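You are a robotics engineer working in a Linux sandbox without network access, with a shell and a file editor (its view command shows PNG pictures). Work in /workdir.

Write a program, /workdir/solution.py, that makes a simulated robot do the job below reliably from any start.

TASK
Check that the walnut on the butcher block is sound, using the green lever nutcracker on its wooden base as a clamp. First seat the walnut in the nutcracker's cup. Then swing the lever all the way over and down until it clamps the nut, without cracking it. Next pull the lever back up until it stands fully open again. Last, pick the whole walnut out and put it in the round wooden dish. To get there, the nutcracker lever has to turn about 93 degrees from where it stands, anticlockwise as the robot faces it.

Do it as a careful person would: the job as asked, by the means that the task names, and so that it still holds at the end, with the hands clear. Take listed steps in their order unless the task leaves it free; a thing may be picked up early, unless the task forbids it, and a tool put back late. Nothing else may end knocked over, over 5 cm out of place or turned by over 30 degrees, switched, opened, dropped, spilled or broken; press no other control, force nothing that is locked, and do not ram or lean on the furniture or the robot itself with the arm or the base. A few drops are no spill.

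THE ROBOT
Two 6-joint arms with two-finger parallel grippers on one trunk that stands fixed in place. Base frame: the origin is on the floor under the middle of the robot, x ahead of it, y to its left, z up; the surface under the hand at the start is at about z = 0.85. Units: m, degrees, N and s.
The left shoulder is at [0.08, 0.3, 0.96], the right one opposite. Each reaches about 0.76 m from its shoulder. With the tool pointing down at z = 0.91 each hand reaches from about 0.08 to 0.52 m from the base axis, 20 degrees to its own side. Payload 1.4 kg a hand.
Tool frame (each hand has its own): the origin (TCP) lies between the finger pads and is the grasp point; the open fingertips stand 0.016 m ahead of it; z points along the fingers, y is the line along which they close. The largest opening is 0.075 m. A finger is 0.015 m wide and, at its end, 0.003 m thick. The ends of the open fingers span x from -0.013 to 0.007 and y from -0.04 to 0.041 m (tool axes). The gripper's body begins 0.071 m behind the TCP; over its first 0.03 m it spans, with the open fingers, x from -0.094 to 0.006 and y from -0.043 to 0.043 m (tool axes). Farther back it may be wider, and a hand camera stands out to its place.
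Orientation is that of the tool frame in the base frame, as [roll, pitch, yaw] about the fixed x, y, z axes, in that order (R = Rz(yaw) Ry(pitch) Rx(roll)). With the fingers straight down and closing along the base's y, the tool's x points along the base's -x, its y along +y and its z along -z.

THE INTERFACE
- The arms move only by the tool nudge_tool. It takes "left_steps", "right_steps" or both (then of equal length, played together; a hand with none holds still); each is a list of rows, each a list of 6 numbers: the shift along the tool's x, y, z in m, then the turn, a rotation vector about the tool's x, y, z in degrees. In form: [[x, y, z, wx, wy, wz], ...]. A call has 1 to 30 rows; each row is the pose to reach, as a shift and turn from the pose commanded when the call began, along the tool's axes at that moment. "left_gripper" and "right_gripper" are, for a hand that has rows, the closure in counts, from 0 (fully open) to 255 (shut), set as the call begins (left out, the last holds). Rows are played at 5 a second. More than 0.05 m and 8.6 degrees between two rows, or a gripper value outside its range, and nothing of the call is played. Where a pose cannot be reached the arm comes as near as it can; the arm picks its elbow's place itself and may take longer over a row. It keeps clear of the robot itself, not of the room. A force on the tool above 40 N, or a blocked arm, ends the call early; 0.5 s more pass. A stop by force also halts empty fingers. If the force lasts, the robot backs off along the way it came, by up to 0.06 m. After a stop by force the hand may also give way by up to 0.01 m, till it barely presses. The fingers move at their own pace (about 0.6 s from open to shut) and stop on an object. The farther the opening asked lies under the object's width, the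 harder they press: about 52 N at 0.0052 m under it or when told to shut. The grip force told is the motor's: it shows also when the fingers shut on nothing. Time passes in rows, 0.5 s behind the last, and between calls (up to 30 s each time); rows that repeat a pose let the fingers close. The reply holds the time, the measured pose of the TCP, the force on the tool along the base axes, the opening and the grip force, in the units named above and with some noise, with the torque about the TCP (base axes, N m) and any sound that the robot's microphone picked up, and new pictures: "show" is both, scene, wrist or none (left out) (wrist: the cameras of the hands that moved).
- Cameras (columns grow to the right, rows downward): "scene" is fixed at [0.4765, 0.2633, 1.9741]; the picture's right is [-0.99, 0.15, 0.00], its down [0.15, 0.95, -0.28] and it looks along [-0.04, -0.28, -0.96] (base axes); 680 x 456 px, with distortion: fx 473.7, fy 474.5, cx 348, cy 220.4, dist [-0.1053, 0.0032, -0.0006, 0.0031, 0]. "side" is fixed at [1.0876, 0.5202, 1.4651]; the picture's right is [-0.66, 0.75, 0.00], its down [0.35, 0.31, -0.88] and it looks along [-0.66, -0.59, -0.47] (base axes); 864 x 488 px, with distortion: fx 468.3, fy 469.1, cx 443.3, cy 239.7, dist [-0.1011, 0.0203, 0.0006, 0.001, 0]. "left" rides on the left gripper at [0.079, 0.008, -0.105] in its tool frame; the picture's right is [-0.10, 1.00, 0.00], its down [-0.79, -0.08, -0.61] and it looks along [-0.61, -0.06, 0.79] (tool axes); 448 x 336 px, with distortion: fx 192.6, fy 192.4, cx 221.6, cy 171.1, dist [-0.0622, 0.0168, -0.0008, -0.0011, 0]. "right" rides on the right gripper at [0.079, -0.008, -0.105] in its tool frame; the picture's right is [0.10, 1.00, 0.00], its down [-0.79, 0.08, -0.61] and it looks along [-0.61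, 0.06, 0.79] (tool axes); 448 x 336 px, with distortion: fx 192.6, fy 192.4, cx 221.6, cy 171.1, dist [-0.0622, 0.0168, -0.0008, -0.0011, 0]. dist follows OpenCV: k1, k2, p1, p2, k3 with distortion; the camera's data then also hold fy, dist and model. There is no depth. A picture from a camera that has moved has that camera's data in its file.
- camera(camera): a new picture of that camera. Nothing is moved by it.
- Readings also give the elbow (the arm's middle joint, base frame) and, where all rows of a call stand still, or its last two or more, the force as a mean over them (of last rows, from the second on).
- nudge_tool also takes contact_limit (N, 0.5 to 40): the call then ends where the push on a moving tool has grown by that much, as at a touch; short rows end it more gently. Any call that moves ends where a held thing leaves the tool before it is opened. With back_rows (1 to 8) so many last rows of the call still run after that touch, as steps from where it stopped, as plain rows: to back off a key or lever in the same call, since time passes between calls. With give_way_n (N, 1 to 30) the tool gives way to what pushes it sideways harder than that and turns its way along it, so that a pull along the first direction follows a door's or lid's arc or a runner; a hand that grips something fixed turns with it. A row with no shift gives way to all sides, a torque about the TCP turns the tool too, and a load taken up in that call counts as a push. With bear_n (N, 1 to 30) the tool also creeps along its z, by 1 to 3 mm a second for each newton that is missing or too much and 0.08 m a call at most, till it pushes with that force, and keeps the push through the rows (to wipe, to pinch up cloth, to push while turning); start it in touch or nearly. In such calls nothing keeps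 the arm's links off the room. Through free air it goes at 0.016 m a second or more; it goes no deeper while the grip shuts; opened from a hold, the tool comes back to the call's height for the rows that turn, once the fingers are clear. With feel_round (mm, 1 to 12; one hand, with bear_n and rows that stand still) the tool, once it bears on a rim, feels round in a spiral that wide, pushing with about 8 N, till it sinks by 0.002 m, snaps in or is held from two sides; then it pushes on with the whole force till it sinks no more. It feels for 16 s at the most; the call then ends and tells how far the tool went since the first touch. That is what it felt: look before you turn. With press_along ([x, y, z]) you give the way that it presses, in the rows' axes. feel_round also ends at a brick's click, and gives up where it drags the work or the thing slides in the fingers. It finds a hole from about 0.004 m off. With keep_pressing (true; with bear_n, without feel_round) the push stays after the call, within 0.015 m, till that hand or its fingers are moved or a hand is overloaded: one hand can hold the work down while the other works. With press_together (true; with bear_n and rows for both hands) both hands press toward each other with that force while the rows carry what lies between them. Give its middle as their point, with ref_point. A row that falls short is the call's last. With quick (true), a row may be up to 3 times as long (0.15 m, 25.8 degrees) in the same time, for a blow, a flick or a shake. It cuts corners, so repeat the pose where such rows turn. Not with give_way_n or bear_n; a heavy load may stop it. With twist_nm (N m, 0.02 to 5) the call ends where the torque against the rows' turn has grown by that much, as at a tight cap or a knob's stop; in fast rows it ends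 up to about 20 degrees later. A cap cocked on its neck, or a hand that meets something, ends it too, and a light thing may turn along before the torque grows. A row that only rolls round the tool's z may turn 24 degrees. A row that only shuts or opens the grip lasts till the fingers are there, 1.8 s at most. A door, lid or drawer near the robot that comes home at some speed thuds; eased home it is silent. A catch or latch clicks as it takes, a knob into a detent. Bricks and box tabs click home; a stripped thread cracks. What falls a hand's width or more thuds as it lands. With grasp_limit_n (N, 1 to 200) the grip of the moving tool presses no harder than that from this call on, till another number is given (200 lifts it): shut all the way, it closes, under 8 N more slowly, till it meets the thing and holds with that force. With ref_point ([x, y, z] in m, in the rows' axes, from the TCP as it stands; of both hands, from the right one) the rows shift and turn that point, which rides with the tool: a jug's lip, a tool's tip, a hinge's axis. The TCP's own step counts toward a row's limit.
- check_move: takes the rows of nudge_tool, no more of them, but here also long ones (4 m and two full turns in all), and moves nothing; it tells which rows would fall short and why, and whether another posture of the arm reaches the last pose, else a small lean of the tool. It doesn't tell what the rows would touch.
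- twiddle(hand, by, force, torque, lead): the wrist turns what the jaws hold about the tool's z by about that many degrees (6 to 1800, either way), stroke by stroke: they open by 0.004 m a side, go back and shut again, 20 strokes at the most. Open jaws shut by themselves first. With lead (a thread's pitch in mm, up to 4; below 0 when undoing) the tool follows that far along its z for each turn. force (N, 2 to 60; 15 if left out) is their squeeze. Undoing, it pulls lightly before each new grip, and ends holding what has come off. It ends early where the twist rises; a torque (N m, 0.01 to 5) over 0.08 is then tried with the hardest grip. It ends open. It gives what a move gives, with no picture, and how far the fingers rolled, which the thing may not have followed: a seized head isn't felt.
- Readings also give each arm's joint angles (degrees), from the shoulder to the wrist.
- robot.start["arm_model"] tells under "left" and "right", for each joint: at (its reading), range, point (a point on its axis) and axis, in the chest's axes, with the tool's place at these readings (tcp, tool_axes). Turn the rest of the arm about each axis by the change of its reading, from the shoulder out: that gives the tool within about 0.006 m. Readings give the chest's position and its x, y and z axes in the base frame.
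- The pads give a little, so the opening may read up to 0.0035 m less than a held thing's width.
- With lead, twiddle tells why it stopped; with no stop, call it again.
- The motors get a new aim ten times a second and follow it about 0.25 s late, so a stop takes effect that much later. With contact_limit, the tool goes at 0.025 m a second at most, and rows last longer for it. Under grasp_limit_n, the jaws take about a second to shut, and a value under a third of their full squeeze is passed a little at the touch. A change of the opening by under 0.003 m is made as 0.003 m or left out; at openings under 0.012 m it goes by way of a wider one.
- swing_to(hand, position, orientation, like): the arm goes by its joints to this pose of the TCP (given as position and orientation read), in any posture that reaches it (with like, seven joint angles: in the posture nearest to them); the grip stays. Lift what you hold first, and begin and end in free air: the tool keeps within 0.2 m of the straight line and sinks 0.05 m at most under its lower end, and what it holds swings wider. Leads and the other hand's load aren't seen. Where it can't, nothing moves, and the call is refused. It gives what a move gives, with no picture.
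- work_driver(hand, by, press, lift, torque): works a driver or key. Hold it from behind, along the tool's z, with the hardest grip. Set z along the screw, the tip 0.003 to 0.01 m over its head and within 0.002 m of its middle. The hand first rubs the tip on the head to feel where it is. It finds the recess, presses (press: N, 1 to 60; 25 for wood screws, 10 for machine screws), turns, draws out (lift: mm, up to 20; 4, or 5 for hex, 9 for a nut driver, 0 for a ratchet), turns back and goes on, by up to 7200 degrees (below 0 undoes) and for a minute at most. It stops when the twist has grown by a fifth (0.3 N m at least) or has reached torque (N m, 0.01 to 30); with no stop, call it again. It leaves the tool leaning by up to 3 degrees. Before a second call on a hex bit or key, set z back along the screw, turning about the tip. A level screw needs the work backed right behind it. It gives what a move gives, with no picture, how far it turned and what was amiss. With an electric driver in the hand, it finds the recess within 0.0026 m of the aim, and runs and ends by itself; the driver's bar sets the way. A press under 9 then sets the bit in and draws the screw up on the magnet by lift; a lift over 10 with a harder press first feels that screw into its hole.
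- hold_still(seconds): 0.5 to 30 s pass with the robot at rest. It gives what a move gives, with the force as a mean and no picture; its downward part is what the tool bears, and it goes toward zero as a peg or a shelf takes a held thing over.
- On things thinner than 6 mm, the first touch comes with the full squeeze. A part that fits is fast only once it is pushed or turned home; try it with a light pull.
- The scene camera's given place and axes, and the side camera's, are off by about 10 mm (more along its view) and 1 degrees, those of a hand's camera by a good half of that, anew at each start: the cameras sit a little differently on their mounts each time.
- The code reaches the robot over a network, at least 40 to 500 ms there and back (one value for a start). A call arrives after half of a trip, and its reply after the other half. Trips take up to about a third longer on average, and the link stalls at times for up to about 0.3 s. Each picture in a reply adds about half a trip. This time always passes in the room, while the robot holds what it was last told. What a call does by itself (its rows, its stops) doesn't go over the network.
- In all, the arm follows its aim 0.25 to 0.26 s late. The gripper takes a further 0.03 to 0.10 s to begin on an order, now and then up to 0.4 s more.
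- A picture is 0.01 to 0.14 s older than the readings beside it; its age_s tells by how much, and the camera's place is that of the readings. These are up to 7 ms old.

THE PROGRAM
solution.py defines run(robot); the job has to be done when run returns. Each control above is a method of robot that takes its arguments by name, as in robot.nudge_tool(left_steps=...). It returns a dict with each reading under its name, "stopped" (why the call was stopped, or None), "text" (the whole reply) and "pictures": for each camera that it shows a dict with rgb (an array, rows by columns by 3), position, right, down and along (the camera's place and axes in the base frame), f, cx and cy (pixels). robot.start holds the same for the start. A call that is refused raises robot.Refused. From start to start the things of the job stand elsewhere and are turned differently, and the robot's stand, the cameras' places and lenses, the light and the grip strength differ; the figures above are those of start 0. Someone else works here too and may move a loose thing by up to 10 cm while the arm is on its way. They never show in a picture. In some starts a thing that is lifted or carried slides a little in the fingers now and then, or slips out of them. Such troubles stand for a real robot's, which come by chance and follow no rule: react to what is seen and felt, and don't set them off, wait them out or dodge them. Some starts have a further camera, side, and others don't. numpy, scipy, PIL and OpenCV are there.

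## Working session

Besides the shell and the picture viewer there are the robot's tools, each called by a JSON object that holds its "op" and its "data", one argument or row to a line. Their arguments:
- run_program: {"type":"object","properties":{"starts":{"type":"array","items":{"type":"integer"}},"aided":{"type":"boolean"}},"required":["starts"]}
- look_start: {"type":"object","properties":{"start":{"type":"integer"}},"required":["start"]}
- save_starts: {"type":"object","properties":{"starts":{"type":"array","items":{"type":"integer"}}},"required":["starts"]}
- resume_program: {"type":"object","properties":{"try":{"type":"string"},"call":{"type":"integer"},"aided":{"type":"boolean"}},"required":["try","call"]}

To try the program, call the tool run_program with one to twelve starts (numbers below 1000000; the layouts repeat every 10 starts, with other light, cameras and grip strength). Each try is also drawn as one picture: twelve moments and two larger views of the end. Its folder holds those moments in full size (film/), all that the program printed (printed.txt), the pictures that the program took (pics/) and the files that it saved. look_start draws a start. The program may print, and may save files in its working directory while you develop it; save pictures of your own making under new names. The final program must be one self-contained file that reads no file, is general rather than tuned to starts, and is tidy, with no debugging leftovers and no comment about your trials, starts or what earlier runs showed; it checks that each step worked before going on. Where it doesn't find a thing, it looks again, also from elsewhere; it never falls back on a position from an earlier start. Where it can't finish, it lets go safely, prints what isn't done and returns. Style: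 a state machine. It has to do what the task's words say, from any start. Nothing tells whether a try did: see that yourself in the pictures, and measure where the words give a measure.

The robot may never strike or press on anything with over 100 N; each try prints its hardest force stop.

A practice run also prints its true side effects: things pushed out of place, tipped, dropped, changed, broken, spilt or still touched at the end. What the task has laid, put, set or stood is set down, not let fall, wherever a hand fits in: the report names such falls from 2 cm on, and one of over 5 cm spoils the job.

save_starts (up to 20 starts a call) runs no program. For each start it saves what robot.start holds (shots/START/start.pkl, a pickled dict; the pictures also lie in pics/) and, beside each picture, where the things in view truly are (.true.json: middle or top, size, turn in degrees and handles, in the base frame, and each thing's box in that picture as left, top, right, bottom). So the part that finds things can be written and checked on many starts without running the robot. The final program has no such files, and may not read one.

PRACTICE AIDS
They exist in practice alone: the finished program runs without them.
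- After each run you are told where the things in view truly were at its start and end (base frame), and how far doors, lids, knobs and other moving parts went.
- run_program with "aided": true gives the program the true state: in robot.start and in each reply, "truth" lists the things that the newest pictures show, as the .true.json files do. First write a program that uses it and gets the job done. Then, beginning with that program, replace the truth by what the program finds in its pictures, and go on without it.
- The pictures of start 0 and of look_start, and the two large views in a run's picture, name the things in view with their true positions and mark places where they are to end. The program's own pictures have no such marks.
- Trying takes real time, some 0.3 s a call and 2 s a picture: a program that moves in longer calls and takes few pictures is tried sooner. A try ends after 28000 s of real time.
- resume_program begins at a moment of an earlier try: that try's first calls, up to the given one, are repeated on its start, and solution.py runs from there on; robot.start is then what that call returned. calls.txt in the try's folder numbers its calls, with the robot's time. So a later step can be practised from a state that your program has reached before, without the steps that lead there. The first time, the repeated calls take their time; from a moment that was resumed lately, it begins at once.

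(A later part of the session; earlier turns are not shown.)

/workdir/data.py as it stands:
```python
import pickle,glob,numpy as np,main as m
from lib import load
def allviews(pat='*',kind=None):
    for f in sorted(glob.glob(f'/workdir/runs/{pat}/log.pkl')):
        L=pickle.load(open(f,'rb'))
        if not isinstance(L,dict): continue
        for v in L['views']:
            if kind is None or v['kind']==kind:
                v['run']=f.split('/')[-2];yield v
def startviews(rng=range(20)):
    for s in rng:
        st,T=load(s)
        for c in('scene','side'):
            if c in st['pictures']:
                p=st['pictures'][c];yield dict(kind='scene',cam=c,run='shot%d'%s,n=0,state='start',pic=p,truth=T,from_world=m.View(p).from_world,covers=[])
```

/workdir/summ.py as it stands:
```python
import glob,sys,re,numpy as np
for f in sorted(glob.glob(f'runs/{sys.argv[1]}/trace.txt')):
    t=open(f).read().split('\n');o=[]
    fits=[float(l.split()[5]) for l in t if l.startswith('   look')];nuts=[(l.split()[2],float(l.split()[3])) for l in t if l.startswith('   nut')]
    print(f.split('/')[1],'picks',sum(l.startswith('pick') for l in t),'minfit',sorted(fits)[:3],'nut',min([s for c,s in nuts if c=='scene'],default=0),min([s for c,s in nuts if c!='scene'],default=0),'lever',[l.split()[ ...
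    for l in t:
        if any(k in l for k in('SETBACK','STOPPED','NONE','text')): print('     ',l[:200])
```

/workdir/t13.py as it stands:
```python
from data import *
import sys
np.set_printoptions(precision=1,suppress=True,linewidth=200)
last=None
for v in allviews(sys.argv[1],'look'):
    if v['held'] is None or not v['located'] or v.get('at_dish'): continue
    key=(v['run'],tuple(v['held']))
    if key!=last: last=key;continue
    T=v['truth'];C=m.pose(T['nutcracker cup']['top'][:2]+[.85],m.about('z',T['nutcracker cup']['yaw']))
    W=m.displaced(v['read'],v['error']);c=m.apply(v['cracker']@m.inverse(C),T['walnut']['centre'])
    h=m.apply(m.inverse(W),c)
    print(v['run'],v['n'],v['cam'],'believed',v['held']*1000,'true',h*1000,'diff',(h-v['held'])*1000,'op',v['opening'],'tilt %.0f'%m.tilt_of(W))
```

```bash
cd /workdir; python3 summ.py '011*'; python3 t28.py '011*'; python3 t13.py '011*' | awk '{print $1,$2,$3,$0}' | sed 's/.*\(011_start[0-9]* [0-9]* [a-z]*\) believed.*true/\1 true/'; grep -B8 -A8 SETBACK runs/011_start43/trace.txt | cut -c1-170;  grep -B8 -A6 SETBACK runs/011_start47/trace.txt | cut -c1-170; tail -22 runs/011_start48/trace.txt | cut -c1-190
```

```text
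011_start1050 picks 3 minfit [0.5, 0.56, 0.61] nut 0.79 0.78 lever ['95.0', '95.0', '94.8', '95.0'] ['-12.0/1.9', '101.0/97.2']
011_start2061 picks 3 minfit [0.59, 0.63, 0.66] nut 0.77 0.86 lever ['94.9', '94.9', '94.9', '95.0'] ['-12.0/1.6', '101.0/96.8']
011_start3072 picks 3 minfit [0.49, 0.54, 0.56] nut 0.78 0.84 lever ['94.9', '95.0', '94.9', '95.0'] ['-12.0/2.4', '101.0/96.8']
011_start4083 picks 3 minfit [0.35, 0.56, 0.62] nut 0.78 0.82 lever ['94.9', '95.0', '94.8', '95.0'] ['-12.0/1.7', '101.0/96.2']
011_start43 picks 3 minfit [0.59, 0.6, 0.63] nut 0.57 0.73 lever ['94.9', '94.9', '94.9', '95.0'] ['-12.0/1.7', '101.0/96.5']
         SETBACK the walnut did not stay where it was set down
011_start44 picks 3 minfit [0.31, 0.39, 0.54] nut 0.74 0.87 lever ['94.9', '94.9', '94.8', '94.9'] ['-12.0/2.2', '99.0/95.4']
011_start46 picks 3 minfit [0.52, 0.55, 0.58] nut 0.83 0.86 lever ['94.8', '94.9', '94.9', '95.0'] ['-12.0/2.2', '101.0/96.9']
011_start47 picks 4 minfit [0.59, 0.62, 0.64] nut 0.71 0.87 lever ['94.9', '94.9', '94.9', '94.9'] ['-12.0/2.4', '101.0/96.3']
         SETBACK the walnut or its goal is out of reach
011_start48 picks 3 minfit [0.54, 0.56, 0.61] nut 0.74 0.84 lever ['94.9', '94.9', '94.8', '94.9'] ['-12.0/1.1', '99.0/95.6']
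011_start49 picks 3 minfit [0.61, 0.62, 0.63] nut 0.87 0.89 lever ['94.9', '95.0', '94.9', '94.9'] ['-14.0/0.7', '101.0/97.6']
011_start5094 picks 3 minfit [0.71, 0.73, 0.73] nut 0.6 0.78 lever ['94.8', '94.9', '93.9', '93.8'] ['-12.0/1.0', '97.0/93.9']
011_start6105 picks 3 minfit [0.62, 0.63, 0.64] nut 0.69 0.86 lever ['94.9', '94.9', '94.9', '94.9'] ['-12.0/1.7', '99.0/95.8']
art1050 pick tilt 50 hd   1 op 34 nut t  0>  1 | place tilt 47 hd -68 F  -1  [-6. -2. 40.] y  96 t  2 -> [-6. -1. 37.] y  96 t  0
art2061 pick tilt 44 hd -12 op 28 nut t  0>  3 | place tilt 53 hd -58 F   1  [-1. -1. 43.] y  33 t  9 -> [-2. -1. 37.] y  38 t  0
art3072 pick tilt 46 hd  -9 op 35 nut t  0>  2 | place tilt 45 hd -71 F   1  [ 1.  1. 40.] y 105 t  1 -> [ 1.  0. 37.] y 105 t  0
art4083 pick tilt 47 hd  -4 op 33 nut t  0>  0 | place tilt 46 hd -67 F  -0  [-5.  0. 42.] y  75 t  2 -> [-4.  0. 37.] y  75 t  0
start43 pick tilt 46 hd  -4 op 34 nut t  0>  1 | place tilt 46 hd -70 F   0  [-8. -2. 40.] y  73 t  1 -> [-7. -1. 37.] y  73 t  0
start44 pick tilt 42 hd -19 op 33 nut t  0>  1 | place tilt 46 hd -69 F   1  [ 0.  0. 42.] y  72 t  3 -> [-1. -1. 37.] y  72 t  0
start46 pick tilt 44 hd -16 op 33 nut t  0>  0 | place tilt 47 hd -75 F   1  [-0.  2. 41.] y 136 t  1 -> [-0.  2. 37.] y 136 t  0
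start47 pick tilt 44 hd  -7 op 30 nut t  0>  0 | place tilt 45 hd -73 F   1  [ 3.  2. 47.] y  32 t  1 -> [ 3.  2. 37.] y  32 t  0
start48 pick tilt 46 hd -14 op 31 nut t  0>  1 | place tilt 44 hd -75 F   1  [-2.  2. 42.] y 159 t  3 -> [-1.  2. 37.] y 159 t  0
start49 pick tilt 45 hd  -4 op 28 nut t  0>  0 | place tilt 44 hd -74 F   0  [-0.  1. 43.] y  16 t  2 -> [ 1.  1. 37.] y  16 t  0
art5094 pick tilt 42 hd -12 op 32 nut t  0>  1 | place tilt 44 hd -77 F   0  [ 2.  0. 43.] y  56 t  2 -> [ 1.  0. 37.] y  56 t  0
art6105 pick tilt 48 hd -17 op 29 nut t  0>  1 | place tilt 47 hd -67 F   2  [-5.  0. 42.] y  25 t  2 -> [-5.  0. 37.] y  25 t  0
011_start1050 24 left true [-4.  -0.8 16.3] diff [-2.7 -0.8  7. ] op 0.0343 tilt 48
011_start1050 87 left true [ 5.  -1.2  7.6] diff [ 2.3 -1.2 -4.4] op 0.0355 tilt 24
011_start2061 25 left true [-1.1  0.9  9.4] diff [0.8 0.9 1.9] op 0.0282 tilt 56
011_start2061 89 left true [-2.3  0.1 12.2] diff [0.  0.1 1.2] op 0.0291 tilt 35
011_start3072 81 left true [-1.3  0.7 12.5] diff [-2.4  0.7  0.8] op 0.0354 tilt 23
011_start4083 23 left true [-4.2 -1.5 12. ] diff [-2.5 -1.5  4.3] op 0.0333 tilt 48
011_start4083 84 left true [2.1 0.5 8.1] diff [ 1.5  0.5 -3. ] op 0.0335 tilt 31
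011_start43 23 left true [-5.6 -0.3 16.4] diff [-3.6 -0.3  7.6] op 0.0335 tilt 48
011_start43 86 left true [ 5.1 -1.7  8.1] diff [ 2.2 -1.7 -3.3] op 0.0335 tilt 32
011_start44 24 left true [-0.4 -1.   9.1] diff [-0.1 -1.   1.4] op 0.033 tilt 49
011_start44 87 left true [-0.3 -1.2  7.7] diff [ 1.  -1.2 -3.5] op 0.033 tilt 28
011_start46 24 left true [-0.7  0.1  8.5] diff [0.7 0.1 0.4] op 0.0334 tilt 48
011_start46 86 left true [ 3.1 -0.8  9.2] diff [ 0.8 -0.8 -1.7] op 0.0337 tilt 28
011_start47 27 left true [-3.  -0.8  4.5] diff [-1.5 -0.8 -4.2] op 0.0296 tilt 47
011_start47 85 left true [-2.  -0.4  6.4] diff [ 0.7 -0.4 -1.1] op 0.0284 tilt 27
011_start48 26 left true [-4.  -0.6  9.1] diff [-1.9 -0.6  1.2] op 0.031 tilt 44
011_start48 82 left true [ 0.2 -0.1 11.6] diff [-0.8 -0.1 -0.5] op 0.0299 tilt 24
011_start49 24 left true [-0.3 -0.5  5.9] diff [ 1.2 -0.5 -1.9] op 0.0284 tilt 44
011_start49 85 left true [ 3.3 -1.3  8.6] diff [ 1.9 -1.3 -2.7] op 0.0294 tilt 27
011_start5094 23 left true [-0.8  1.2  6.2] diff [ 1.1  1.2 -2.1] op 0.0317 tilt 44
011_start5094 82 left true [1.9 0.2 7. ] diff [ 2.1  0.2 -3.3] op 0.0298 tilt 27
011_start6105 23 left true [-6.  -0.7 11.6] diff [-3.6 -0.7  3.4] op 0.0287 tilt 48
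011_start6105 85 left true [ 2.6 -1.4  9.7] diff [ 2.2 -1.4 -2.1] op 0.0283 tilt 32
   settle 19 calls 1 miss [-0.5  0.5 -0.8  0.   0.1  0. ] lead [3.5 0.5 7.3] F [0.5, 0.5, -1.3] op 0.0335 nut [0.51, 0.278, 0.895]
place call 19 t=31.1 nut None true [0.51, 0.278, 0.895] lever 95.0
   look 21 left fit 104 0.63 err [-9.3 13.4  1.7 -1.2 -1.7  0.6] sd [1.4 2.  1.5 0.7 0.6 0.7]
   look 23 left fit 95 0.63 err [-10.7  14.1   2.5  -1.3  -1.7   0.5] sd [1.1 1.4 1.1 0.6 0.5 0.6]
   settle 24 calls 1 miss [-1.4  1.5  0.6 -0.   0.5 -0.2] lead [-1.3 -1.4 -3.9] F [-8.6, 6.4, -2.2] op 0.0335 nut [0.544, -0.088, 0.908]
   settle 26 calls 1 miss [-0.4 -0.   0.4  0.1 -0.  -0.1] lead [-0.4 -1.1 -1.8] F [-1.0, 0.3, 0.7] op 0.0335 nut [0.542, -0.088, 0.89]
   look 29 left fit 84 0.59 err [-11.1  13.9   2.8  -1.3  -1.7   0.3] sd [0.9 1.4 1.  0.5 0.5 0.6]
   nut 29 left 0.73 None 
   SETBACK the walnut did not stay where it was set down
recover call 29 t=45.2 nut None true [0.541, -0.087, 0.887] lever 95.0
   settle 31 calls 1 miss [-0.8 -1.  -1.   0.1  0.1 -0.1] lead [-0.8 -1.  -5.2] F [-12.8, 7.7, -3.1] op 0.0475 nut [0.541, -0.087, 0.887]
survey call 31 t=48.1 nut None true [0.541, -0.087, 0.887] lever 95.0
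   cracker 33 scene [-6.2  5.9  1.1]
   nut 33 scene 0.86 [ 0.5345 -0.0808  0.8865] [-0.4  0.3 -0.5]
decide call 33 t=52.1 nut [ 0.5345 -0.0808  0.8865] true [0.541, -0.087, 0.887] lever 95.0
take_handle call 33 t=52.1 nut [ 0.5345 -0.0808  0.8865] true [0.541, -0.087, 0.887] lever 95.0
   look 35 right fit 243 0.88 err [-4.7  2.6 -2.9  3.8  1.3 -0.1] sd [2.5 1.6 2.7 0.3 0.8 0.7]
prepare call 0 t=0.0 nut None true [0.395, 0.267, 0.865] lever 95.0
survey call 6 t=7.5 nut None true [0.395, 0.267, 0.865] lever 95.0
   cracker 7 scene [ -6.1 -10.2  -0.3]
   nut 7 scene 0.71 [ 0.5604 -0.102   0.8812] [ 171.8 -358.6   16.2]
decide call 7 t=7.5 nut [ 0.5604 -0.102   0.8812] true [0.395, 0.267, 0.865] lever 95.0
pick call 7 t=7.5 nut [ 0.5604 -0.102   0.8812] true [0.395, 0.267, 0.865] lever 95.0
   SETBACK the walnut or its goal is out of reach
recover call 7 t=7.5 nut [ 0.5604 -0.102   0.8812] true [0.395, 0.267, 0.865] lever 95.0
survey call 7 t=7.5 nut [ 0.5604 -0.102   0.8812] true [0.395, 0.267, 0.865] lever 95.0
   cracker 8 scene [ -5.9 -10.   -0.2]
   nut 8 scene 0.74 [0.3898 0.2557 0.8645] [-0.1 -1.7 -0.5]
decide call 8 t=7.5 nut [0.3898 0.2557 0.8645] true [0.395, 0.267, 0.865] lever 95.0
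pick call 8 t=7.5 nut [0.3898 0.2557 0.8645] true [0.395, 0.267, 0.865] lever 95.0
   nut 95 right 0.94 [0.4973 0.0936 0.8812] [ 2.5 -0.4  0.2]
   sight err [-27.6  18.8   7.3   2.1  -3.9   4. ] nut [0.4967 0.0932 0.8812] [ 1.9 -0.7  0.2]
   look 97 right fit 128 0.87 err [-27.4  18.8   6.8   2.1  -3.9   4.1] sd [1.2 0.9 0.9 0.4 0.5 0.6]
   nut 97 right 0.96 [0.4963 0.0927 0.8812] [ 1.5 -1.2  0.2]
   sight err [-27.4  18.8   6.8   2.1  -3.9   4.1] nut [0.4965 0.0929 0.8812] [ 1.7 -1.   0.2]
   settle 98 calls 1 miss [ 0.4 -0.2 -2.7 -0.   0.3 -0.3] lead [ 1.8 -1.8 -8.3] F [-4.3, -1.6, 1.2] op 0.0597 nut [0.518, 0.082, 0.881]
   settle 100 calls 1 miss [ 0.6 -0.3 -1.1 -0.3  0.3 -0. ] lead [  0.6  -1.4 -10.2] F [0.0, 0.8, 1.3] op 0.0597 nut [0.518, 0.082, 0.881]
   settle 104 calls 2 miss [-1.  -0.7 -5.  -0.3  0.3 -0. ] lead [ 1.5 -0.7  4.1] F [3.1, 2.6, 0.7] op 0.0348 nut [0.519, 0.083, 0.916]
place call 104 t=167.5 nut None true [0.519, 0.083, 0.916] lever 95.0
   look 107 right fit 103 0.76 err [-12.   14.3  18.2   0.8  -5.5   3.8] sd [1.9 1.1 0.8 0.6 1.  1.7]
   settle 109 calls 1 miss [-3.8  0.1 -4.1 -0.5  0.9 -0.3] lead [2.8 0.1 8.8] F [-0.5, 0.9, -1.6] op 0.0348 nut [0.574, -0.304, 0.891]
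   look 110 right fit 116 0.54 err [-21.6  14.    8.8   1.1  -7.1   3.3] sd [0.6 0.7 1.  0.5 0.8 0.9]
   settle 112 calls 2 miss [-0.3  0.  -0.7 -0.3 -0.2  0.2] lead [ 0.3 -0.2 -5.4] F [-3.6, 0.2, 0.2] op 0.0348 nut [0.579, -0.305, 0.883]
   settle 116 calls 3 miss [-1.5 -0.9 -5.5  0.1  0.8 -0. ] lead [ -2.4  -0.9 -21.5] F [-4.1, 0.4, 3.8] op 0.0348 nut [0.581, -0.305, 0.871]
   settle 119 calls 1 miss [ 0.1  1.   2.4  0.1 -0.3  0.1] lead [0.1 1.  8.1] F [5.5, -0.8, 0.1] op 0.0487 nut [0.559, -0.304, 0.869]
   look 120 right fit 108 0.56 err [-22.9  12.6   5.2   1.1  -6.    3.4] sd [0.6 0.6 0.9 0.4 0.7 0.8]
   nut 120 right 0.96 [ 0.5405 -0.2894  0.869 ] [-2.5  1.9 -0. ]
survey call 120 t=191.6 nut [ 0.5405 -0.2894  0.869 ] true [0.559, -0.304, 0.869] lever 95.0
   cracker 122 scene [-21.2  12.4   1. ]
   nut 122 scene 0.74 [ 0.5324 -0.2965  0.869 ] [-8.3 -4.2  0. ]
decide call 122 t=194.7 nut [ 0.5324 -0.2965  0.869 ] true [0.557, -0.305, 0.869] lever 95.0
finish call 122 t=194.7 nut [ 0.5324 -0.2965  0.869 ] true [0.557, -0.305, 0.869] lever 95.0
```

```bash
cd /workdir && cat build.sh && wc -l src/*.py wrap.py && cat src/a_base.py src/b_view.py
```

```text
cd /workdir; cat src/*.py > main.py
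  187 src/a_base.py
  187 src/b_view.py
  158 src/c_find.py
  343 src/d_arm.py
  321 src/e_job.py
   86 wrap.py
 1282 total
"""Check a walnut in a lever nutcracker, then put it in the wooden dish.

The fixed cameras give rough places. Each hand then corrects its own pose by fitting the
outlines of its fingers and of the nutcracker in its own pictures, and a small planner picks
grips and paths that keep clear of the standing lever. The job itself is the state machine Job.
"""
import itertools

import cv2
import numpy as np
from scipy.spatial.transform import Rotation

# Sizes in m, angles in degrees. The nutcracker's frame has its origin on the table under the
# cup's middle and its x along the board, away from the hinge.
TABLE = 0.85
BOARD_X, BOARD_Y, BOARD_TOP = (-0.08, 0.24), (-0.05, 0.05), 0.0167
CUP_X, CUP_Y, CUP_FLOOR, CUP_RIM = (-0.0252, 0.0252), (-0.0267, 0.0267), 0.022, 0.030
HINGE = (-0.038, 0.0, 0.055)
LEVER_OPEN, LEVER_ON_NUT = 95.0, 2.0
HANDLE, HANDLE_SLANT, HANDLE_RADIUS = (0.228, 0.0, 0.028), 7.0, 0.012
DISH_RADIUS, DISH_RIM, DISH_FLOOR_RADIUS, DISH_FLOOR = 0.085, 0.032, 0.058, 0.0045
NUT_RADIUS = 0.0145
SHOULDER, REACH = (0.08, 0.3), 0.66
MAX_OPENING, HOVER = 0.075, 0.03
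UP = np.array([0.0, 0.0, 1.0])


class Setback(Exception):
    """A step did not work; the job goes on from a fresh look at the table."""


# ---------------------------------------------------------------- geometry

def ramp(x, zero, one):
    return np.clip((x - zero) / (one - zero), 0, 1)


def turn(vector):
    return Rotation.from_rotvec(vector).as_matrix()


def turn_vector(matrix):
    return Rotation.from_matrix(matrix).as_rotvec()


def about(axis, degrees):
    return Rotation.from_euler(axis, degrees, degrees=True).as_matrix()


def pose(position=(0, 0, 0), rotation=np.eye(3)):
    result = np.eye(4)
    result[:3, :3], result[:3, 3] = rotation, position
    return result


def inverse(frame):
    return pose(-frame[:3, :3].T @ frame[:3, 3], frame[:3, :3].T)


def apply(frame, points):
    return np.asarray(points) @ frame[:3, :3].T + frame[:3, 3]


def shifted(frame, shift):
    return pose(frame[:3, 3] + shift, frame[:3, :3])


def displaced(frame, change):
    """The frame shifted by change[:3] and turned about its own origin by change[3:]."""
    return pose(frame[:3, 3] + change[:3], turn(change[3:]) @ frame[:3, :3])


def difference(to, start):
    """The change that displaces start to to."""
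    return np.r_[to[:3, 3] - start[:3, 3], turn_vector(to[:3, :3] @ start[:3, :3].T)]


def between(start, to, step, degrees=6.0):
    """Evenly spaced poses after start, up to and including to."""
    change = difference(to, start)
    count = max(1, int(np.ceil(max(np.linalg.norm(change[:3]) / step,
                                   np.degrees(np.linalg.norm(change[3:])) / degrees))))
    return [displaced(start, change * k / count) for k in range(1, count + 1)]


def across(ray):
    """Two unit vectors, as rows, that are square to the ray and to each other."""
    return np.linalg.svd([ray])[2][1:]


def tilt_of(tool):
    return np.degrees(np.arccos(-tool[2, 2]))


def pointing(heading, tilt):
    """Tool axes for fingers that close level and lean from straight down toward heading."""
    return about("z", heading) @ about("y", -tilt) @ np.diag([-1.0, 1.0, -1.0])


def lever_frame(angle):
    return pose(HINGE, about("y", -angle))


# ---------------------------------------------------------------- shapes, as convex parts

def box(xs, ys, zs):
    return np.array(list(itertools.product(xs, ys, zs)), float)


def rounded_box(xs, ys, zs, corner, edge):
    levels = [(zs[0], edge), (zs[0] + 0.3 * edge, 0.3 * edge), (zs[0] + edge, 0),
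              (zs[1] - edge, 0), (zs[1] - 0.3 * edge, 0.3 * edge), (zs[1], edge)]
    centres = [(xs[1] - corner, ys[1] - corner), (xs[0] + corner, ys[1] - corner),
               (xs[0] + corner, ys[0] + corner), (xs[1] - corner, ys[0] + corner)]
    return np.array([(x + (corner - inset) * np.cos(a), y + (corner - inset) * np.sin(a), z)
                     for z, inset in levels for k, (x, y) in enumerate(centres)
                     for a in np.radians(90 * k + np.arange(0, 91, 30))])


def rod(start, end, radius):
    along = np.subtract(end, start)
    across = np.cross(along, (0, 1, 0)) / np.linalg.norm(along)
    angles = np.arange(12) * np.pi / 6
    ring = radius * (np.outer(np.cos(angles), across) + np.outer(np.sin(angles), (0, 1, 0)))
    return np.vstack([ring + start, ring + end])


POSTS = ((-0.0486, -0.0274), (-0.0165, 0.0165), (BOARD_TOP, 0.066))
LEVER_BAR = ((-0.005, 0.147), (-0.0075, 0.0075), (-0.0057, 0.0057))
LEVER_JAW = ((0.0186, 0.0575), (-0.019, 0.019), (-0.0057, 0.001))
LEVER_CRANK = ((0.144, 0, 0), (0.184, 0, 0.0307), 0.0056)
LEVER_HANDLE = ((0.187, 0, 0.023), (0.269, 0, 0.033), HANDLE_RADIUS)


def lever_parts(angle):
    frame = lever_frame(angle)
    return [("green", apply(frame, box(*LEVER_BAR))), ("green", apply(frame, box(*LEVER_JAW))),
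            ("green", apply(frame, rod(*LEVER_CRANK))), ("cover", apply(frame, rod(*LEVER_HANDLE)))]


def base_parts():
    return [("board", rounded_box(BOARD_X, BOARD_Y, (0, BOARD_TOP), 0.0056, 0.0055)),
            ("green", rounded_box(CUP_X, CUP_Y, (0.016, CUP_RIM), 0.009, 0.0033))] + [
        ("green", box(POSTS[0], (side * 0.011, side * POSTS[1][1]), POSTS[2])) for side in (-1, 1)]


def dish_parts():
    angles = np.arange(36) * np.pi / 18
    rings = [np.c_[radius * np.cos(angles), radius * np.sin(angles), np.full(36, z)]
             for radius, z in ((DISH_RADIUS, DISH_RIM - 0.002), (DISH_FLOOR_RADIUS, 0))]
    return [("board", np.vstack(rings))]


def finger_parts(opening):
    """The two fingers in the tool's frame; sections are z, front x, back x, inner y, outer y."""
    sections = [(0.016, 0.0059, -0.0057, 0.0, 0.0029), (-0.0131, 0.0067, -0.0343, 0.0014, 0.0077),
                (-0.055, 0.007, -0.06, 0.0014, 0.0249)]
    parts = [("cover", box((-0.094, 0.012), (-0.08, 0.08), (-0.085, -0.047)))]
    for side in (-1, 1):
        rings = [[(x, side * (opening / 2 + y), z) for x, y in
                  ((front, inner), (front, outer), (back, inner), (back, inner + 0.002))]
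                 for z, front, back, inner, outer in sections]
        parts += [("finger", np.array(a + b)) for a, b in zip(rings, rings[1:])]
    return parts


def ball(centre, radius):
    points = box(*[(-1, 0.001, 1)] * 3)
    return centre + radius * points / np.maximum(np.linalg.norm(points, axis=1, keepdims=True), 1)


def hand_balls(opening):
    """Rows of x, y, z, radius in the tool's frame that cover the hand and its camera.

    The fingertips have a negative radius, since they are meant to come close to things."""
    balls = [(x, y, -0.085, 0.015) for x in (-0.008, -0.044, -0.08) for y in (-0.03, 0, 0.03)]
    balls += [(-0.044, 0, z, 0.031) for z in (-0.11, -0.14, -0.17)]
    balls += [(0.082, 0, -0.11, 0.018), (0.05, 0, -0.115, 0.008), (0.02, 0, -0.12, 0.008)]
    for back in np.arange(0, 0.081, 0.008):
        far = np.interp(back, (0, 0.05, 0.068), (-0.007, -0.056, -0.094))
        thick = np.interp(back, (0, 0.03, 0.075), (0.003, 0.008, 0.028))
        radius = np.interp(back, (0, 0.016), (-0.008, 0.001))
        balls += [(x, side * (opening / 2 + y), 0.016 - back, radius) for side in (-1, 1)
                  for x in np.linspace(0.006, far, 3 + int(back / 0.012)) for y in (0, thick)]
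    return np.array(balls)


# ---------------------------------------------------------------- pictures and outline fitting

class View:
    """A picture, its camera model and colour maps. from_world maps the room to the camera."""

    def __init__(self, picture):
        axes = np.array([picture["right"], picture["down"], picture["along"]], float).T
        self.from_world = inverse(pose(picture["position"], turn(turn_vector(axes))))
        self.focal = np.array([picture["f"], picture.get("fy", picture["f"])], float)
        self.on_hand = self.focal[0] < 300
        self.centre = np.array([picture["cx"], picture["cy"]], float)
        self.dist = np.array(picture.get("dist", np.zeros(5)), float)
        self.rgb = cv2.GaussianBlur(np.asarray(picture["rgb"], np.float32), (0, 0), 0.7)
        self.log = np.log(self.rgb + 8)
        r, g, b = np.moveaxis(cv2.GaussianBlur(self.rgb, (0, 0), 0.6), -1, 0)
        self.hue = np.degrees(np.arctan2(3 ** 0.5 * (g - b), 2 * r - g - b))
        self.wood = ramp((r - b) / (r + b + 10), 0.2, 0.35) * ramp(self.hue, 8, 15) * ramp(self.hue, 60, 50)
        self.grey = ramp((r - b) / (r + 10), 0.45, 0.2) * ramp(g, 200, 160)
        green_red = self.log[..., 1] - self.log[..., 0]
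        lit_wood = (self.wood > 0.9) & (r > 70)
        of_wood = np.median(green_red[lit_wood]) if lit_wood.sum() > 500 else -0.45
        self.green = (ramp(green_red - of_wood, 0.18, 0.5) * ramp(g, 190, 130)
                      * (0.5 + 0.5 * ramp(self.log[..., 1] - self.log[..., 2], 0, 0.15)))
        self.covers = []

    def pixels(self, points):
        """Pixel places of points given in the camera's frame."""
        depth = np.maximum(points[..., 2], 1e-3)
        x, y = points[..., 0] / depth, points[..., 1] / depth
        k1, k2, p1, p2, k3 = self.dist
        r2 = np.minimum(x * x + y * y, 2.7 * (192 / self.focal[0]) ** 0.7)
        gain = 1 + r2 * (k1 + r2 * (k2 + r2 * k3))
        return np.stack([x * gain + 2 * p1 * x * y + p2 * (r2 + 2 * x * x),
                         y * gain + p1 * (r2 + 2 * y * y) + 2 * p2 * x * y], -1) * self.focal + self.centre

    def project(self, points):
        return self.pixels(apply(self.from_world, points))

    def shows(self, pixels):
        return np.all((pixels > 3) & (pixels < np.array(self.hue.shape[::-1]) - 4), axis=-1)

    @staticmethod
    def sample(image, pixels):
        flat = np.clip(pixels, -10, 5000).reshape(-1, 2).astype(np.float32)
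        grid = np.vstack([flat, np.zeros((256 - len(flat) % 256, 2), np.float32)]).reshape(-1, 256, 2)
        values = cv2.remap(image, grid, None, cv2.INTER_LINEAR, borderMode=cv2.BORDER_REPLICATE)
        return values.reshape((-1,) + image.shape[2:])[:len(flat)].reshape(pixels.shape[:-1] + image.shape[2:])

    def flat(self, points):
        """Pixel places without the lens's distortion, where straight edges stay straight."""
        return points[..., :2] / np.maximum(points[..., 2:], 0.01) * self.focal[0]

    def hull(self, vertices):
        """Corner indices, outward edge normals and edge offsets of a convex part's outline."""
        corners = self.flat(vertices).astype(np.float32)
        order = cv2.convexHull(corners, returnPoints=False)[:, 0]
        corners = corners[order]
        edges = np.roll(corners, -1, 0) - corners
        normals = np.c_[edges[:, 1], -edges[:, 0]] / (np.linalg.norm(edges, axis=1, keepdims=True) + 1e-9)
        normals *= np.sign(((corners - corners.mean(0)) * normals).sum())
        return order, normals, (corners * normals).sum(1)

    def uncovered(self, points, margin=3):
        """Which points, given in the camera's frame, lie clear of all that covers the view."""
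        flat, clear = self.flat(points), np.ones(points.shape[:-1], bool)
        for vertices in self.covers:
            if (vertices[:, 2] > 0.02).all():
                _, normals, offsets = self.hull(vertices)
                clear &= (flat @ normals.T - offsets).max(-1) > margin
        return clear

    def outline(self, parts, to_camera, spacing):
        """Points on the visible outline of the parts, with their pixels, normals and kinds."""
        placed = [(kind, own, apply(to_camera, own)) for kind, own in parts]
        placed = [(kind, own, seen, self.hull(seen)) for kind, own, seen in placed if (seen[:, 2] > 0.02).sum() > 2]
        found = [(np.zeros((0, 3)), np.zeros((0, 2)), np.zeros((0, 2)), np.zeros(0, str))]
        for kind, own, seen, (order, normals, _) in placed:
            if kind == "cover":
                continue
            following = np.roll(order, -1)
            lengths = np.linalg.norm(self.flat(seen[following]) - self.flat(seen[order]), axis=1)
            ends = np.r_[0, np.cumsum(np.clip(lengths, 1e-6, 600))]
            at = np.arange(spacing / 2, ends[-1], spacing)
            edge = np.searchsorted(ends, at) - 1
            a, b, normal = order[edge], following[edge], normals[edge]
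            part = (at - ends[edge]) / np.diff(ends)[edge]
            near, far = np.maximum(seen[a, 2], 0.04), np.maximum(seen[b, 2], 0.04)
            points = own[a] + (own[b] - own[a]) * (part * near / (part * near + (1 - part) * far))[:, None]
            there = apply(to_camera, points)
            pixels = self.pixels(there)
            keep = (there[:, 2] > 0.03) & self.shows(pixels) & self.uncovered(there)
            for other_kind, other, _, (_, other_normals, offsets) in placed:
                if other is not own and other_kind != "board":
                    outside = ((self.flat(there) + 2.5 * normal) @ other_normals.T - offsets).max(1)
                    keep &= outside > (0 if other_kind == kind else 3)
            along = self.pixels(there + 1e-4 * np.c_[-normal[:, 1], normal[:, 0], 0 * at]) - pixels
            along /= np.linalg.norm(along, axis=1, keepdims=True) + 1e-12
            found.append((points[keep], pixels[keep], np.c_[along[:, 1], -along[:, 0]][keep],
                          np.full(keep.sum(), kind)))
        return [np.concatenate(column) for column in zip(*found)]

    def contrast(self, kinds, inner, outer):
        """From 0 to 1: how well pixel pairs match the two sides of each kind of outline."""
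        result = np.zeros(inner.shape[:-1], np.float32)
        for kind in set(kinds):
            chosen = kinds == kind
            a, b = inner[chosen], outer[chosen]
            if kind == "green":
                match = self.sample(self.green, a) - self.sample(self.green, b)
            elif kind == "board":
                match = (ramp(self.sample(self.hue, a) - self.sample(self.hue, b), 0.5, 4)
                         * self.sample(self.wood, a) * self.sample(self.wood, b))
            else:
                red_in, red_out = self.sample(self.log, a)[..., 0], self.sample(self.log, b)[..., 0]
                match = np.maximum(ramp(red_out - red_in, 0.15, 0.6) * ramp(red_in, 5.0, 4.6),
                                   (self.sample(self.grey, a) - self.sample(self.grey, b)) * self.sample(self.wood, b))
            result[chosen] = np.clip(match, 0, 1)
        return result

    def nearest_edges(self, pixels, normals, kinds, reach):
        """For each outline point, the offset along its normal of the best edge, and its match."""
        offsets = np.arange(-reach - 1, reach + 1.01, 0.5)
        normal = normals[:, None]
        line = pixels[:, None] + normal * offsets[:, None]
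        inner, outer = line - 0.75 * normal, line + 0.75 * normal
        slope = np.where((kinds == "board")[:, None],
                         np.maximum(self.sample(self.hue, inner) - self.sample(self.hue, outer), 0),
                         np.linalg.norm(self.sample(self.rgb, inner) - self.sample(self.rgb, outer), axis=-1))
        match = self.contrast(kinds, line - 2 * normal, line + 2 * normal)
        peak = np.zeros(slope.shape, bool)
        peak[:, 1:-1] = (slope[:, 1:-1] >= slope[:, 2:]) & (slope[:, 1:-1] > slope[:, :-2])
        score = peak * match * np.sqrt(slope) * np.exp(-0.5 * (offsets / (reach + 1)) ** 2)
        row, best = np.arange(len(score)), np.clip(score.argmax(1), 1, len(offsets) - 2)
        before, top, after = slope[row, best - 1], slope[row, best], slope[row, best + 1]
        fine = np.clip(0.25 * (after - before) / (2 * top - before - after + 1e-6), -0.25, 0.25)
        return offsets[best] + fine, match[row, best] * (score[row, best] > 0)


def fit_outline(view, parts, placement, prior):
    """Find the change, of covariance prior, for which placement(change) lays the parts on the picture.

    Returns the change, its covariance, and the number and share of outline points that fit."""
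    size, stiffness = len(prior), np.linalg.inv(prior)

    def pixels_and_slopes(change, points):
        pixels = view.pixels(apply(placement(change), points))
        return pixels, np.stack([view.pixels(apply(placement(change + 1e-5 * unit), points)) - pixels
                                 for unit in np.eye(size)], -1) / 1e-5

    def trust(points, kinds):
        """The board's lower edges often lie in shade."""
        return np.where(kinds == "board", np.where(points[:, 2] < BOARD_TOP / 2, 0.1, 0.5), 1.0)

    change = np.zeros(size)
    draws = np.random.default_rng(0).standard_normal((2000, size)) @ np.linalg.cholesky(prior).T
    draws[0] = 0
    for scale, width in ((1.2, 6), (0.4, 4), (0.15, 3)):
        points, _, normals, kinds = view.outline(parts, placement(change), 6)
        if len(points) < 8:
            return np.zeros(size), prior, 0, 0.0
        pixels, slopes = pixels_and_slopes(change, points)
        tried = pixels[:, None] + np.einsum("nik,ck->nci", slopes, scale * draws)
        match = view.contrast(kinds, tried - 0.6 * width * normals[:, None], tried + width * normals[:, None])
        changes = change + scale * draws
        score = trust(points, kinds) @ (match * view.shows(tried)) - 0.5 * ((changes @ stiffness) * changes).sum(1)
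        change = changes[score.argmax()]
    for reach in (6, 5, 4, 3, 2, 2):
        points, pixels, normals, kinds = view.outline(parts, placement(change), 3)
        if len(points) < 8:
            return np.zeros(size), prior, 0, 0.0
        offsets, match = view.nearest_edges(pixels, normals, kinds, reach)
        edges = pixels + normals * offsets[:, None]
        for _ in range(3):
            pixels, slopes = pixels_and_slopes(change, points)
            rows, miss = np.einsum("ni,nik->nk", normals, slopes), ((edges - pixels) * normals).sum(1)
            weight = 0.5 * match * trust(points, kinds) / (1 + (miss / (0.4 * reach)) ** 2) ** 2
            information = rows.T @ (rows * weight[:, None]) + stiffness
            change = change + np.linalg.solve(information, rows.T @ (weight * miss) - stiffness @ change)
    fits = (match > 0.3) & (np.abs(miss) < 1.3)
    return change, np.linalg.inv(information), int(fits.sum()), np.average(fits, weights=trust(points, kinds))


def spread(shift, degrees):
    """Covariance of a change of pose, from the standard deviations of its parts."""
    return np.diag(np.r_[np.broadcast_to(shift, 3), np.radians(np.broadcast_to(degrees, 3))] ** 2)
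```

```bash
cd /workdir && cat src/c_find.py
```

```text
# ---------------------------------------------------------------- finding things

CELL, NUT_NEAR, NUT_FAR = 0.004, 0.77, 0.68
PLAN = np.stack(np.meshgrid(np.arange(0.25, 0.9, CELL), np.arange(-0.7, 0.7, CELL), indexing="ij"), -1)
PATCH = np.stack(np.meshgrid(*[np.arange(-65, 66) * CELL] * 2, indexing="ij"), -1)


def in_reach(points):
    return np.hypot(points[..., 0] - SHOULDER[0], np.abs(points[..., 1]) - SHOULDER[1]) < REACH


def plan_maps(view, height):
    """Where the picture, laid on the plane at this height over the table, shows pale wood and green."""
    pixels = view.project(np.dstack([PLAN, np.full(PLAN.shape[:2], TABLE + height)]))
    hue, wood, green = (view.sample(image, pixels) * view.shows(pixels) for image in (view.hue, view.wood, view.green))
    top = (wood > 0.9).astype(np.float32)
    around = cv2.blur(hue * top, (81, 81)) / (cv2.blur(top, (81, 81)) + 1e-3)
    return (ramp(hue - around, 0, 2.5) * wood).astype(np.float32), green.astype(np.float32)


def mean_under(image, mask):
    return cv2.filter2D(image, -1, mask.astype(np.float32) / mask.sum(), borderType=cv2.BORDER_CONSTANT)


def peak(score):
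    return score.max(), PLAN.reshape(-1, 2)[score.argmax()]


def find_cracker(view, lever):
    """The nutcracker's frame, or None. The view's pose is corrected to agree with it."""
    pale, green = plan_maps(view, BOARD_TOP)
    found = []
    for yaw in range(0, 360, 5):
        points = np.dstack([PATCH @ about("z", yaw)[:2, :2], np.zeros(PATCH.shape[:2])])
        board = box_distance(points, BOARD_X, BOARD_Y, (-1, 1))
        metal = box_distance(points, (POSTS[0][0], CUP_X[1]), CUP_Y, (-1, 1))
        score = (mean_under(pale, (board < 0) & (metal > 0.005)) - mean_under(pale, (board > 0.004) & (board < 0.02))
                 + 0.5 * mean_under(green, metal < 0))
        found.append((*peak(score), yaw))
    _, place, yaw = max(found, key=lambda entry: entry[0])
    frame = pose(np.r_[place, TABLE], about("z", yaw))
    change, _, count, share = fit_outline(view, base_parts() + lever_parts(lever),
                                          lambda c: view.from_world @ displaced(frame, c),
                                          spread((0.006, 0.006, 0.015), (0.8, 0.8, 2.5)))
    if count < 60 or share < 0.45:
        return None
    level = displaced(frame, change * (1, 1, 0, 0, 0, 1))
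    view.from_world = view.from_world @ displaced(frame, change) @ inverse(level)
    return level


def find_lever(view, cracker, guess):
    """The lever's angle in a picture from its side, or None."""
    change, _, count, share = fit_outline(
        view, lever_parts(0), lambda c: view.from_world @ cracker @ lever_frame(guess + c[0]) @ inverse(lever_frame(0)),
        np.array([[15.0 ** 2]]))
    return guess + change[0] if count > 25 and share > 0.5 else None


def find_dish(view, cracker):
    """The middle of the round wooden dish's foot, or None."""
    pale, _ = plan_maps(view, 0.7 * DISH_RIM)
    points = np.dstack([PLAN, np.full(PLAN.shape[:2], TABLE)])
    from_board = box_distance(apply(inverse(cracker), points), BOARD_X, BOARD_Y, (-1, 1))
    pale[from_board < 0.006] = 0
    radius = np.linalg.norm(PATCH, axis=-1) / DISH_RADIUS
    score = mean_under(pale, (radius > 0.5) & (radius < 0.97)) - mean_under(pale, (radius > 1.08) & (radius < 1.3))
    match, place = peak(score * (from_board > 0.05) * in_reach(points))
    centre = np.r_[place, TABLE]
    change, _, count, share = fit_outline(view, dish_parts(), lambda c: view.from_world @ pose(centre + c),
                                          np.diag([0.006, 0.006, 0.004]) ** 2)
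    return centre + change * (1, 1, 0) if match > 0.3 and count > 20 and share > 0.3 else None


def colour_slopes(view, blur):
    """Slopes along the columns and along the rows of the picture's brightness and of two of its tints."""
    r, g, b = np.moveaxis(cv2.GaussianBlur(view.log, (0, 0), blur), -1, 0)
    channels = np.dstack([g, 2.5 * (r - g), g - b])
    return cv2.Sobel(channels, -1, 1, 0) / 8, cv2.Sobel(channels, -1, 0, 1) / 8


def spokes(view, centres, count):
    """How nuts at these centres would show: the middle pixel, spokes from it to the outline,
    the outline's direction at their ends, and how steeply each spoke points up in the room."""
    seen = apply(view.from_world, centres)
    ray = seen / np.linalg.norm(seen, axis=1, keepdims=True)
    level = np.cross(ray, view.from_world[:3, 2] + 1e-4)
    steepness = np.linalg.norm(level, axis=1, keepdims=True)
    middle, angles = view.pixels(seen), np.arange(count) * 2 * np.pi / count
    aside, up = (view.pixels(seen + NUT_RADIUS * axis / steepness) - middle for axis in (level, np.cross(level, ray)))
    spoke = aside[:, None] * np.cos(angles)[:, None] + up[:, None] * np.sin(angles)[:, None]
    tangent = np.roll(spoke, -1, 1) - np.roll(spoke, 1, 1)
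    return middle[:, None], spoke, tangent / np.linalg.norm(tangent, axis=-1, keepdims=True), steepness * np.sin(angles)


def roundness(view, centres):
    """How much each place looks like a walnut: a crisp round outline on a calm ground, with shade under it."""
    gx, gy = colour_slopes(view, 1.0 if view.on_hand else 0.1)
    power = (gx * gx + gy * gy).sum(-1)
    edges = np.dstack([(gy * gy - gx * gx).sum(-1), -2 * (gx * gy).sum(-1)])
    edges /= power[..., None] + (0.012 if view.on_hand else 0.025) ** 2
    busy, bright = power / (power + 0.04 ** 2), view.log[..., 1].copy()
    middle, spoke, tangent, rise = spokes(view, centres, 24)
    tx, ty = np.moveaxis(tangent, -1, 0)
    doubled = np.stack([tx * tx - ty * ty, 2 * tx * ty], -1)

    def at(image, radius):
        return view.sample(image, middle + radius * spoke)

    inner, *rings = [(at(edges, radius) * doubled).sum(-1) for radius in (0.7, 0.92, 1.02, 1.12, 1.22, 1.32)]
    outline = (np.max(rings, 0) - 0.18 * np.mean(rings, 0) - 0.12 * inner).mean(1)
    inside, around = at(bright, 0.6), at(bright, 1.45)
    shade = (0.75 * np.clip((around * rise).mean(1), -0.15, 0.15) - 0.18 * np.minimum(inside.std(1), 0.4)
             + 0.2 * np.clip(inside.mean(1) - around.min(1), 0, 0.6))
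    stands_out = 0.19 * (at(busy, 0.4) - at(busy, 2.3)).mean(1)
    return (outline + shade + stands_out) * (at(view.wood, 0.7).mean(1) > 0.4)


def symmetry(view, centres):
    """From 0 to 1: how well a smooth outline of a walnut's size lies evenly about each centre."""
    middle, spoke, tangent, _ = spokes(view, centres, 48)
    radii = np.arange(0.88, 1.36, 0.04)
    pixels = middle[:, None] + spoke[:, :, None] * radii[:, None]
    gx, gy = (view.sample(slope, pixels) for slope in colour_slopes(view, 0.4))
    tx, ty = tangent[:, :, None, :1], tangent[:, :, None, 1:]
    edge = np.maximum(np.linalg.norm(gx * ty - gy * tx, axis=-1) - 0.7 * np.linalg.norm(gx * tx + gy * ty, axis=-1), 0)
    edge = edge / (edge + 0.03) * view.sample(view.wood, pixels - 0.18 * spoke[:, :, None])
    total, bend = np.zeros((len(centres), len(radii))), 20 * (radii[:, None] - radii) ** 2
    for pair in np.moveaxis(np.sqrt(edge[:, :24] * edge[:, 24:]), 1, 0):
        total = (total[:, :, None] - bend).max(1) + pair
    return total.max(1) / 24


def find_nut(view, room, near=None, radius=0.12):
    """The middle of the walnut, within radius of near or else anywhere in reach, or None."""
    spans = [(0.34, 0.74), (-0.6, 0.6)] if near is None else [(c - radius, c + radius) for c in near[:2]]
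    centres = room.resting(box(*[np.arange(*span, 0.0025) for span in spans], [0]))
    seen = apply(view.from_world, centres)
    centres = centres[in_reach(centres) & room.free(centres) & (seen[:, 2] > 0.05)
                      & view.shows(view.pixels(seen)) & view.uncovered(seen, 12)]
    if len(centres) == 0:
        return None
    score = roundness(view, centres)
    if near is None:
        for place in room.decoys:
            score -= 0.08 * (np.linalg.norm(centres - place, axis=1) < 0.025)
    else:
        score -= 0.06 * ramp(np.linalg.norm(centres - near, axis=1), 0.025, 0.08)
    view.match = score.max()
    if score.max() < (NUT_NEAR if view.on_hand else NUT_FAR):
        return None
    eye = inverse(view.from_world)[:3, 3]
    ray = centres[score.argmax()] - eye
    rays = ray + box(*[np.arange(-0.007, 0.0071, 0.0007)] * 2, [0])[:, :2] @ across(ray)
    best = rays[symmetry(view, eye + rays).argmax()]
    return eye + best * ray[2] / best[2]
```

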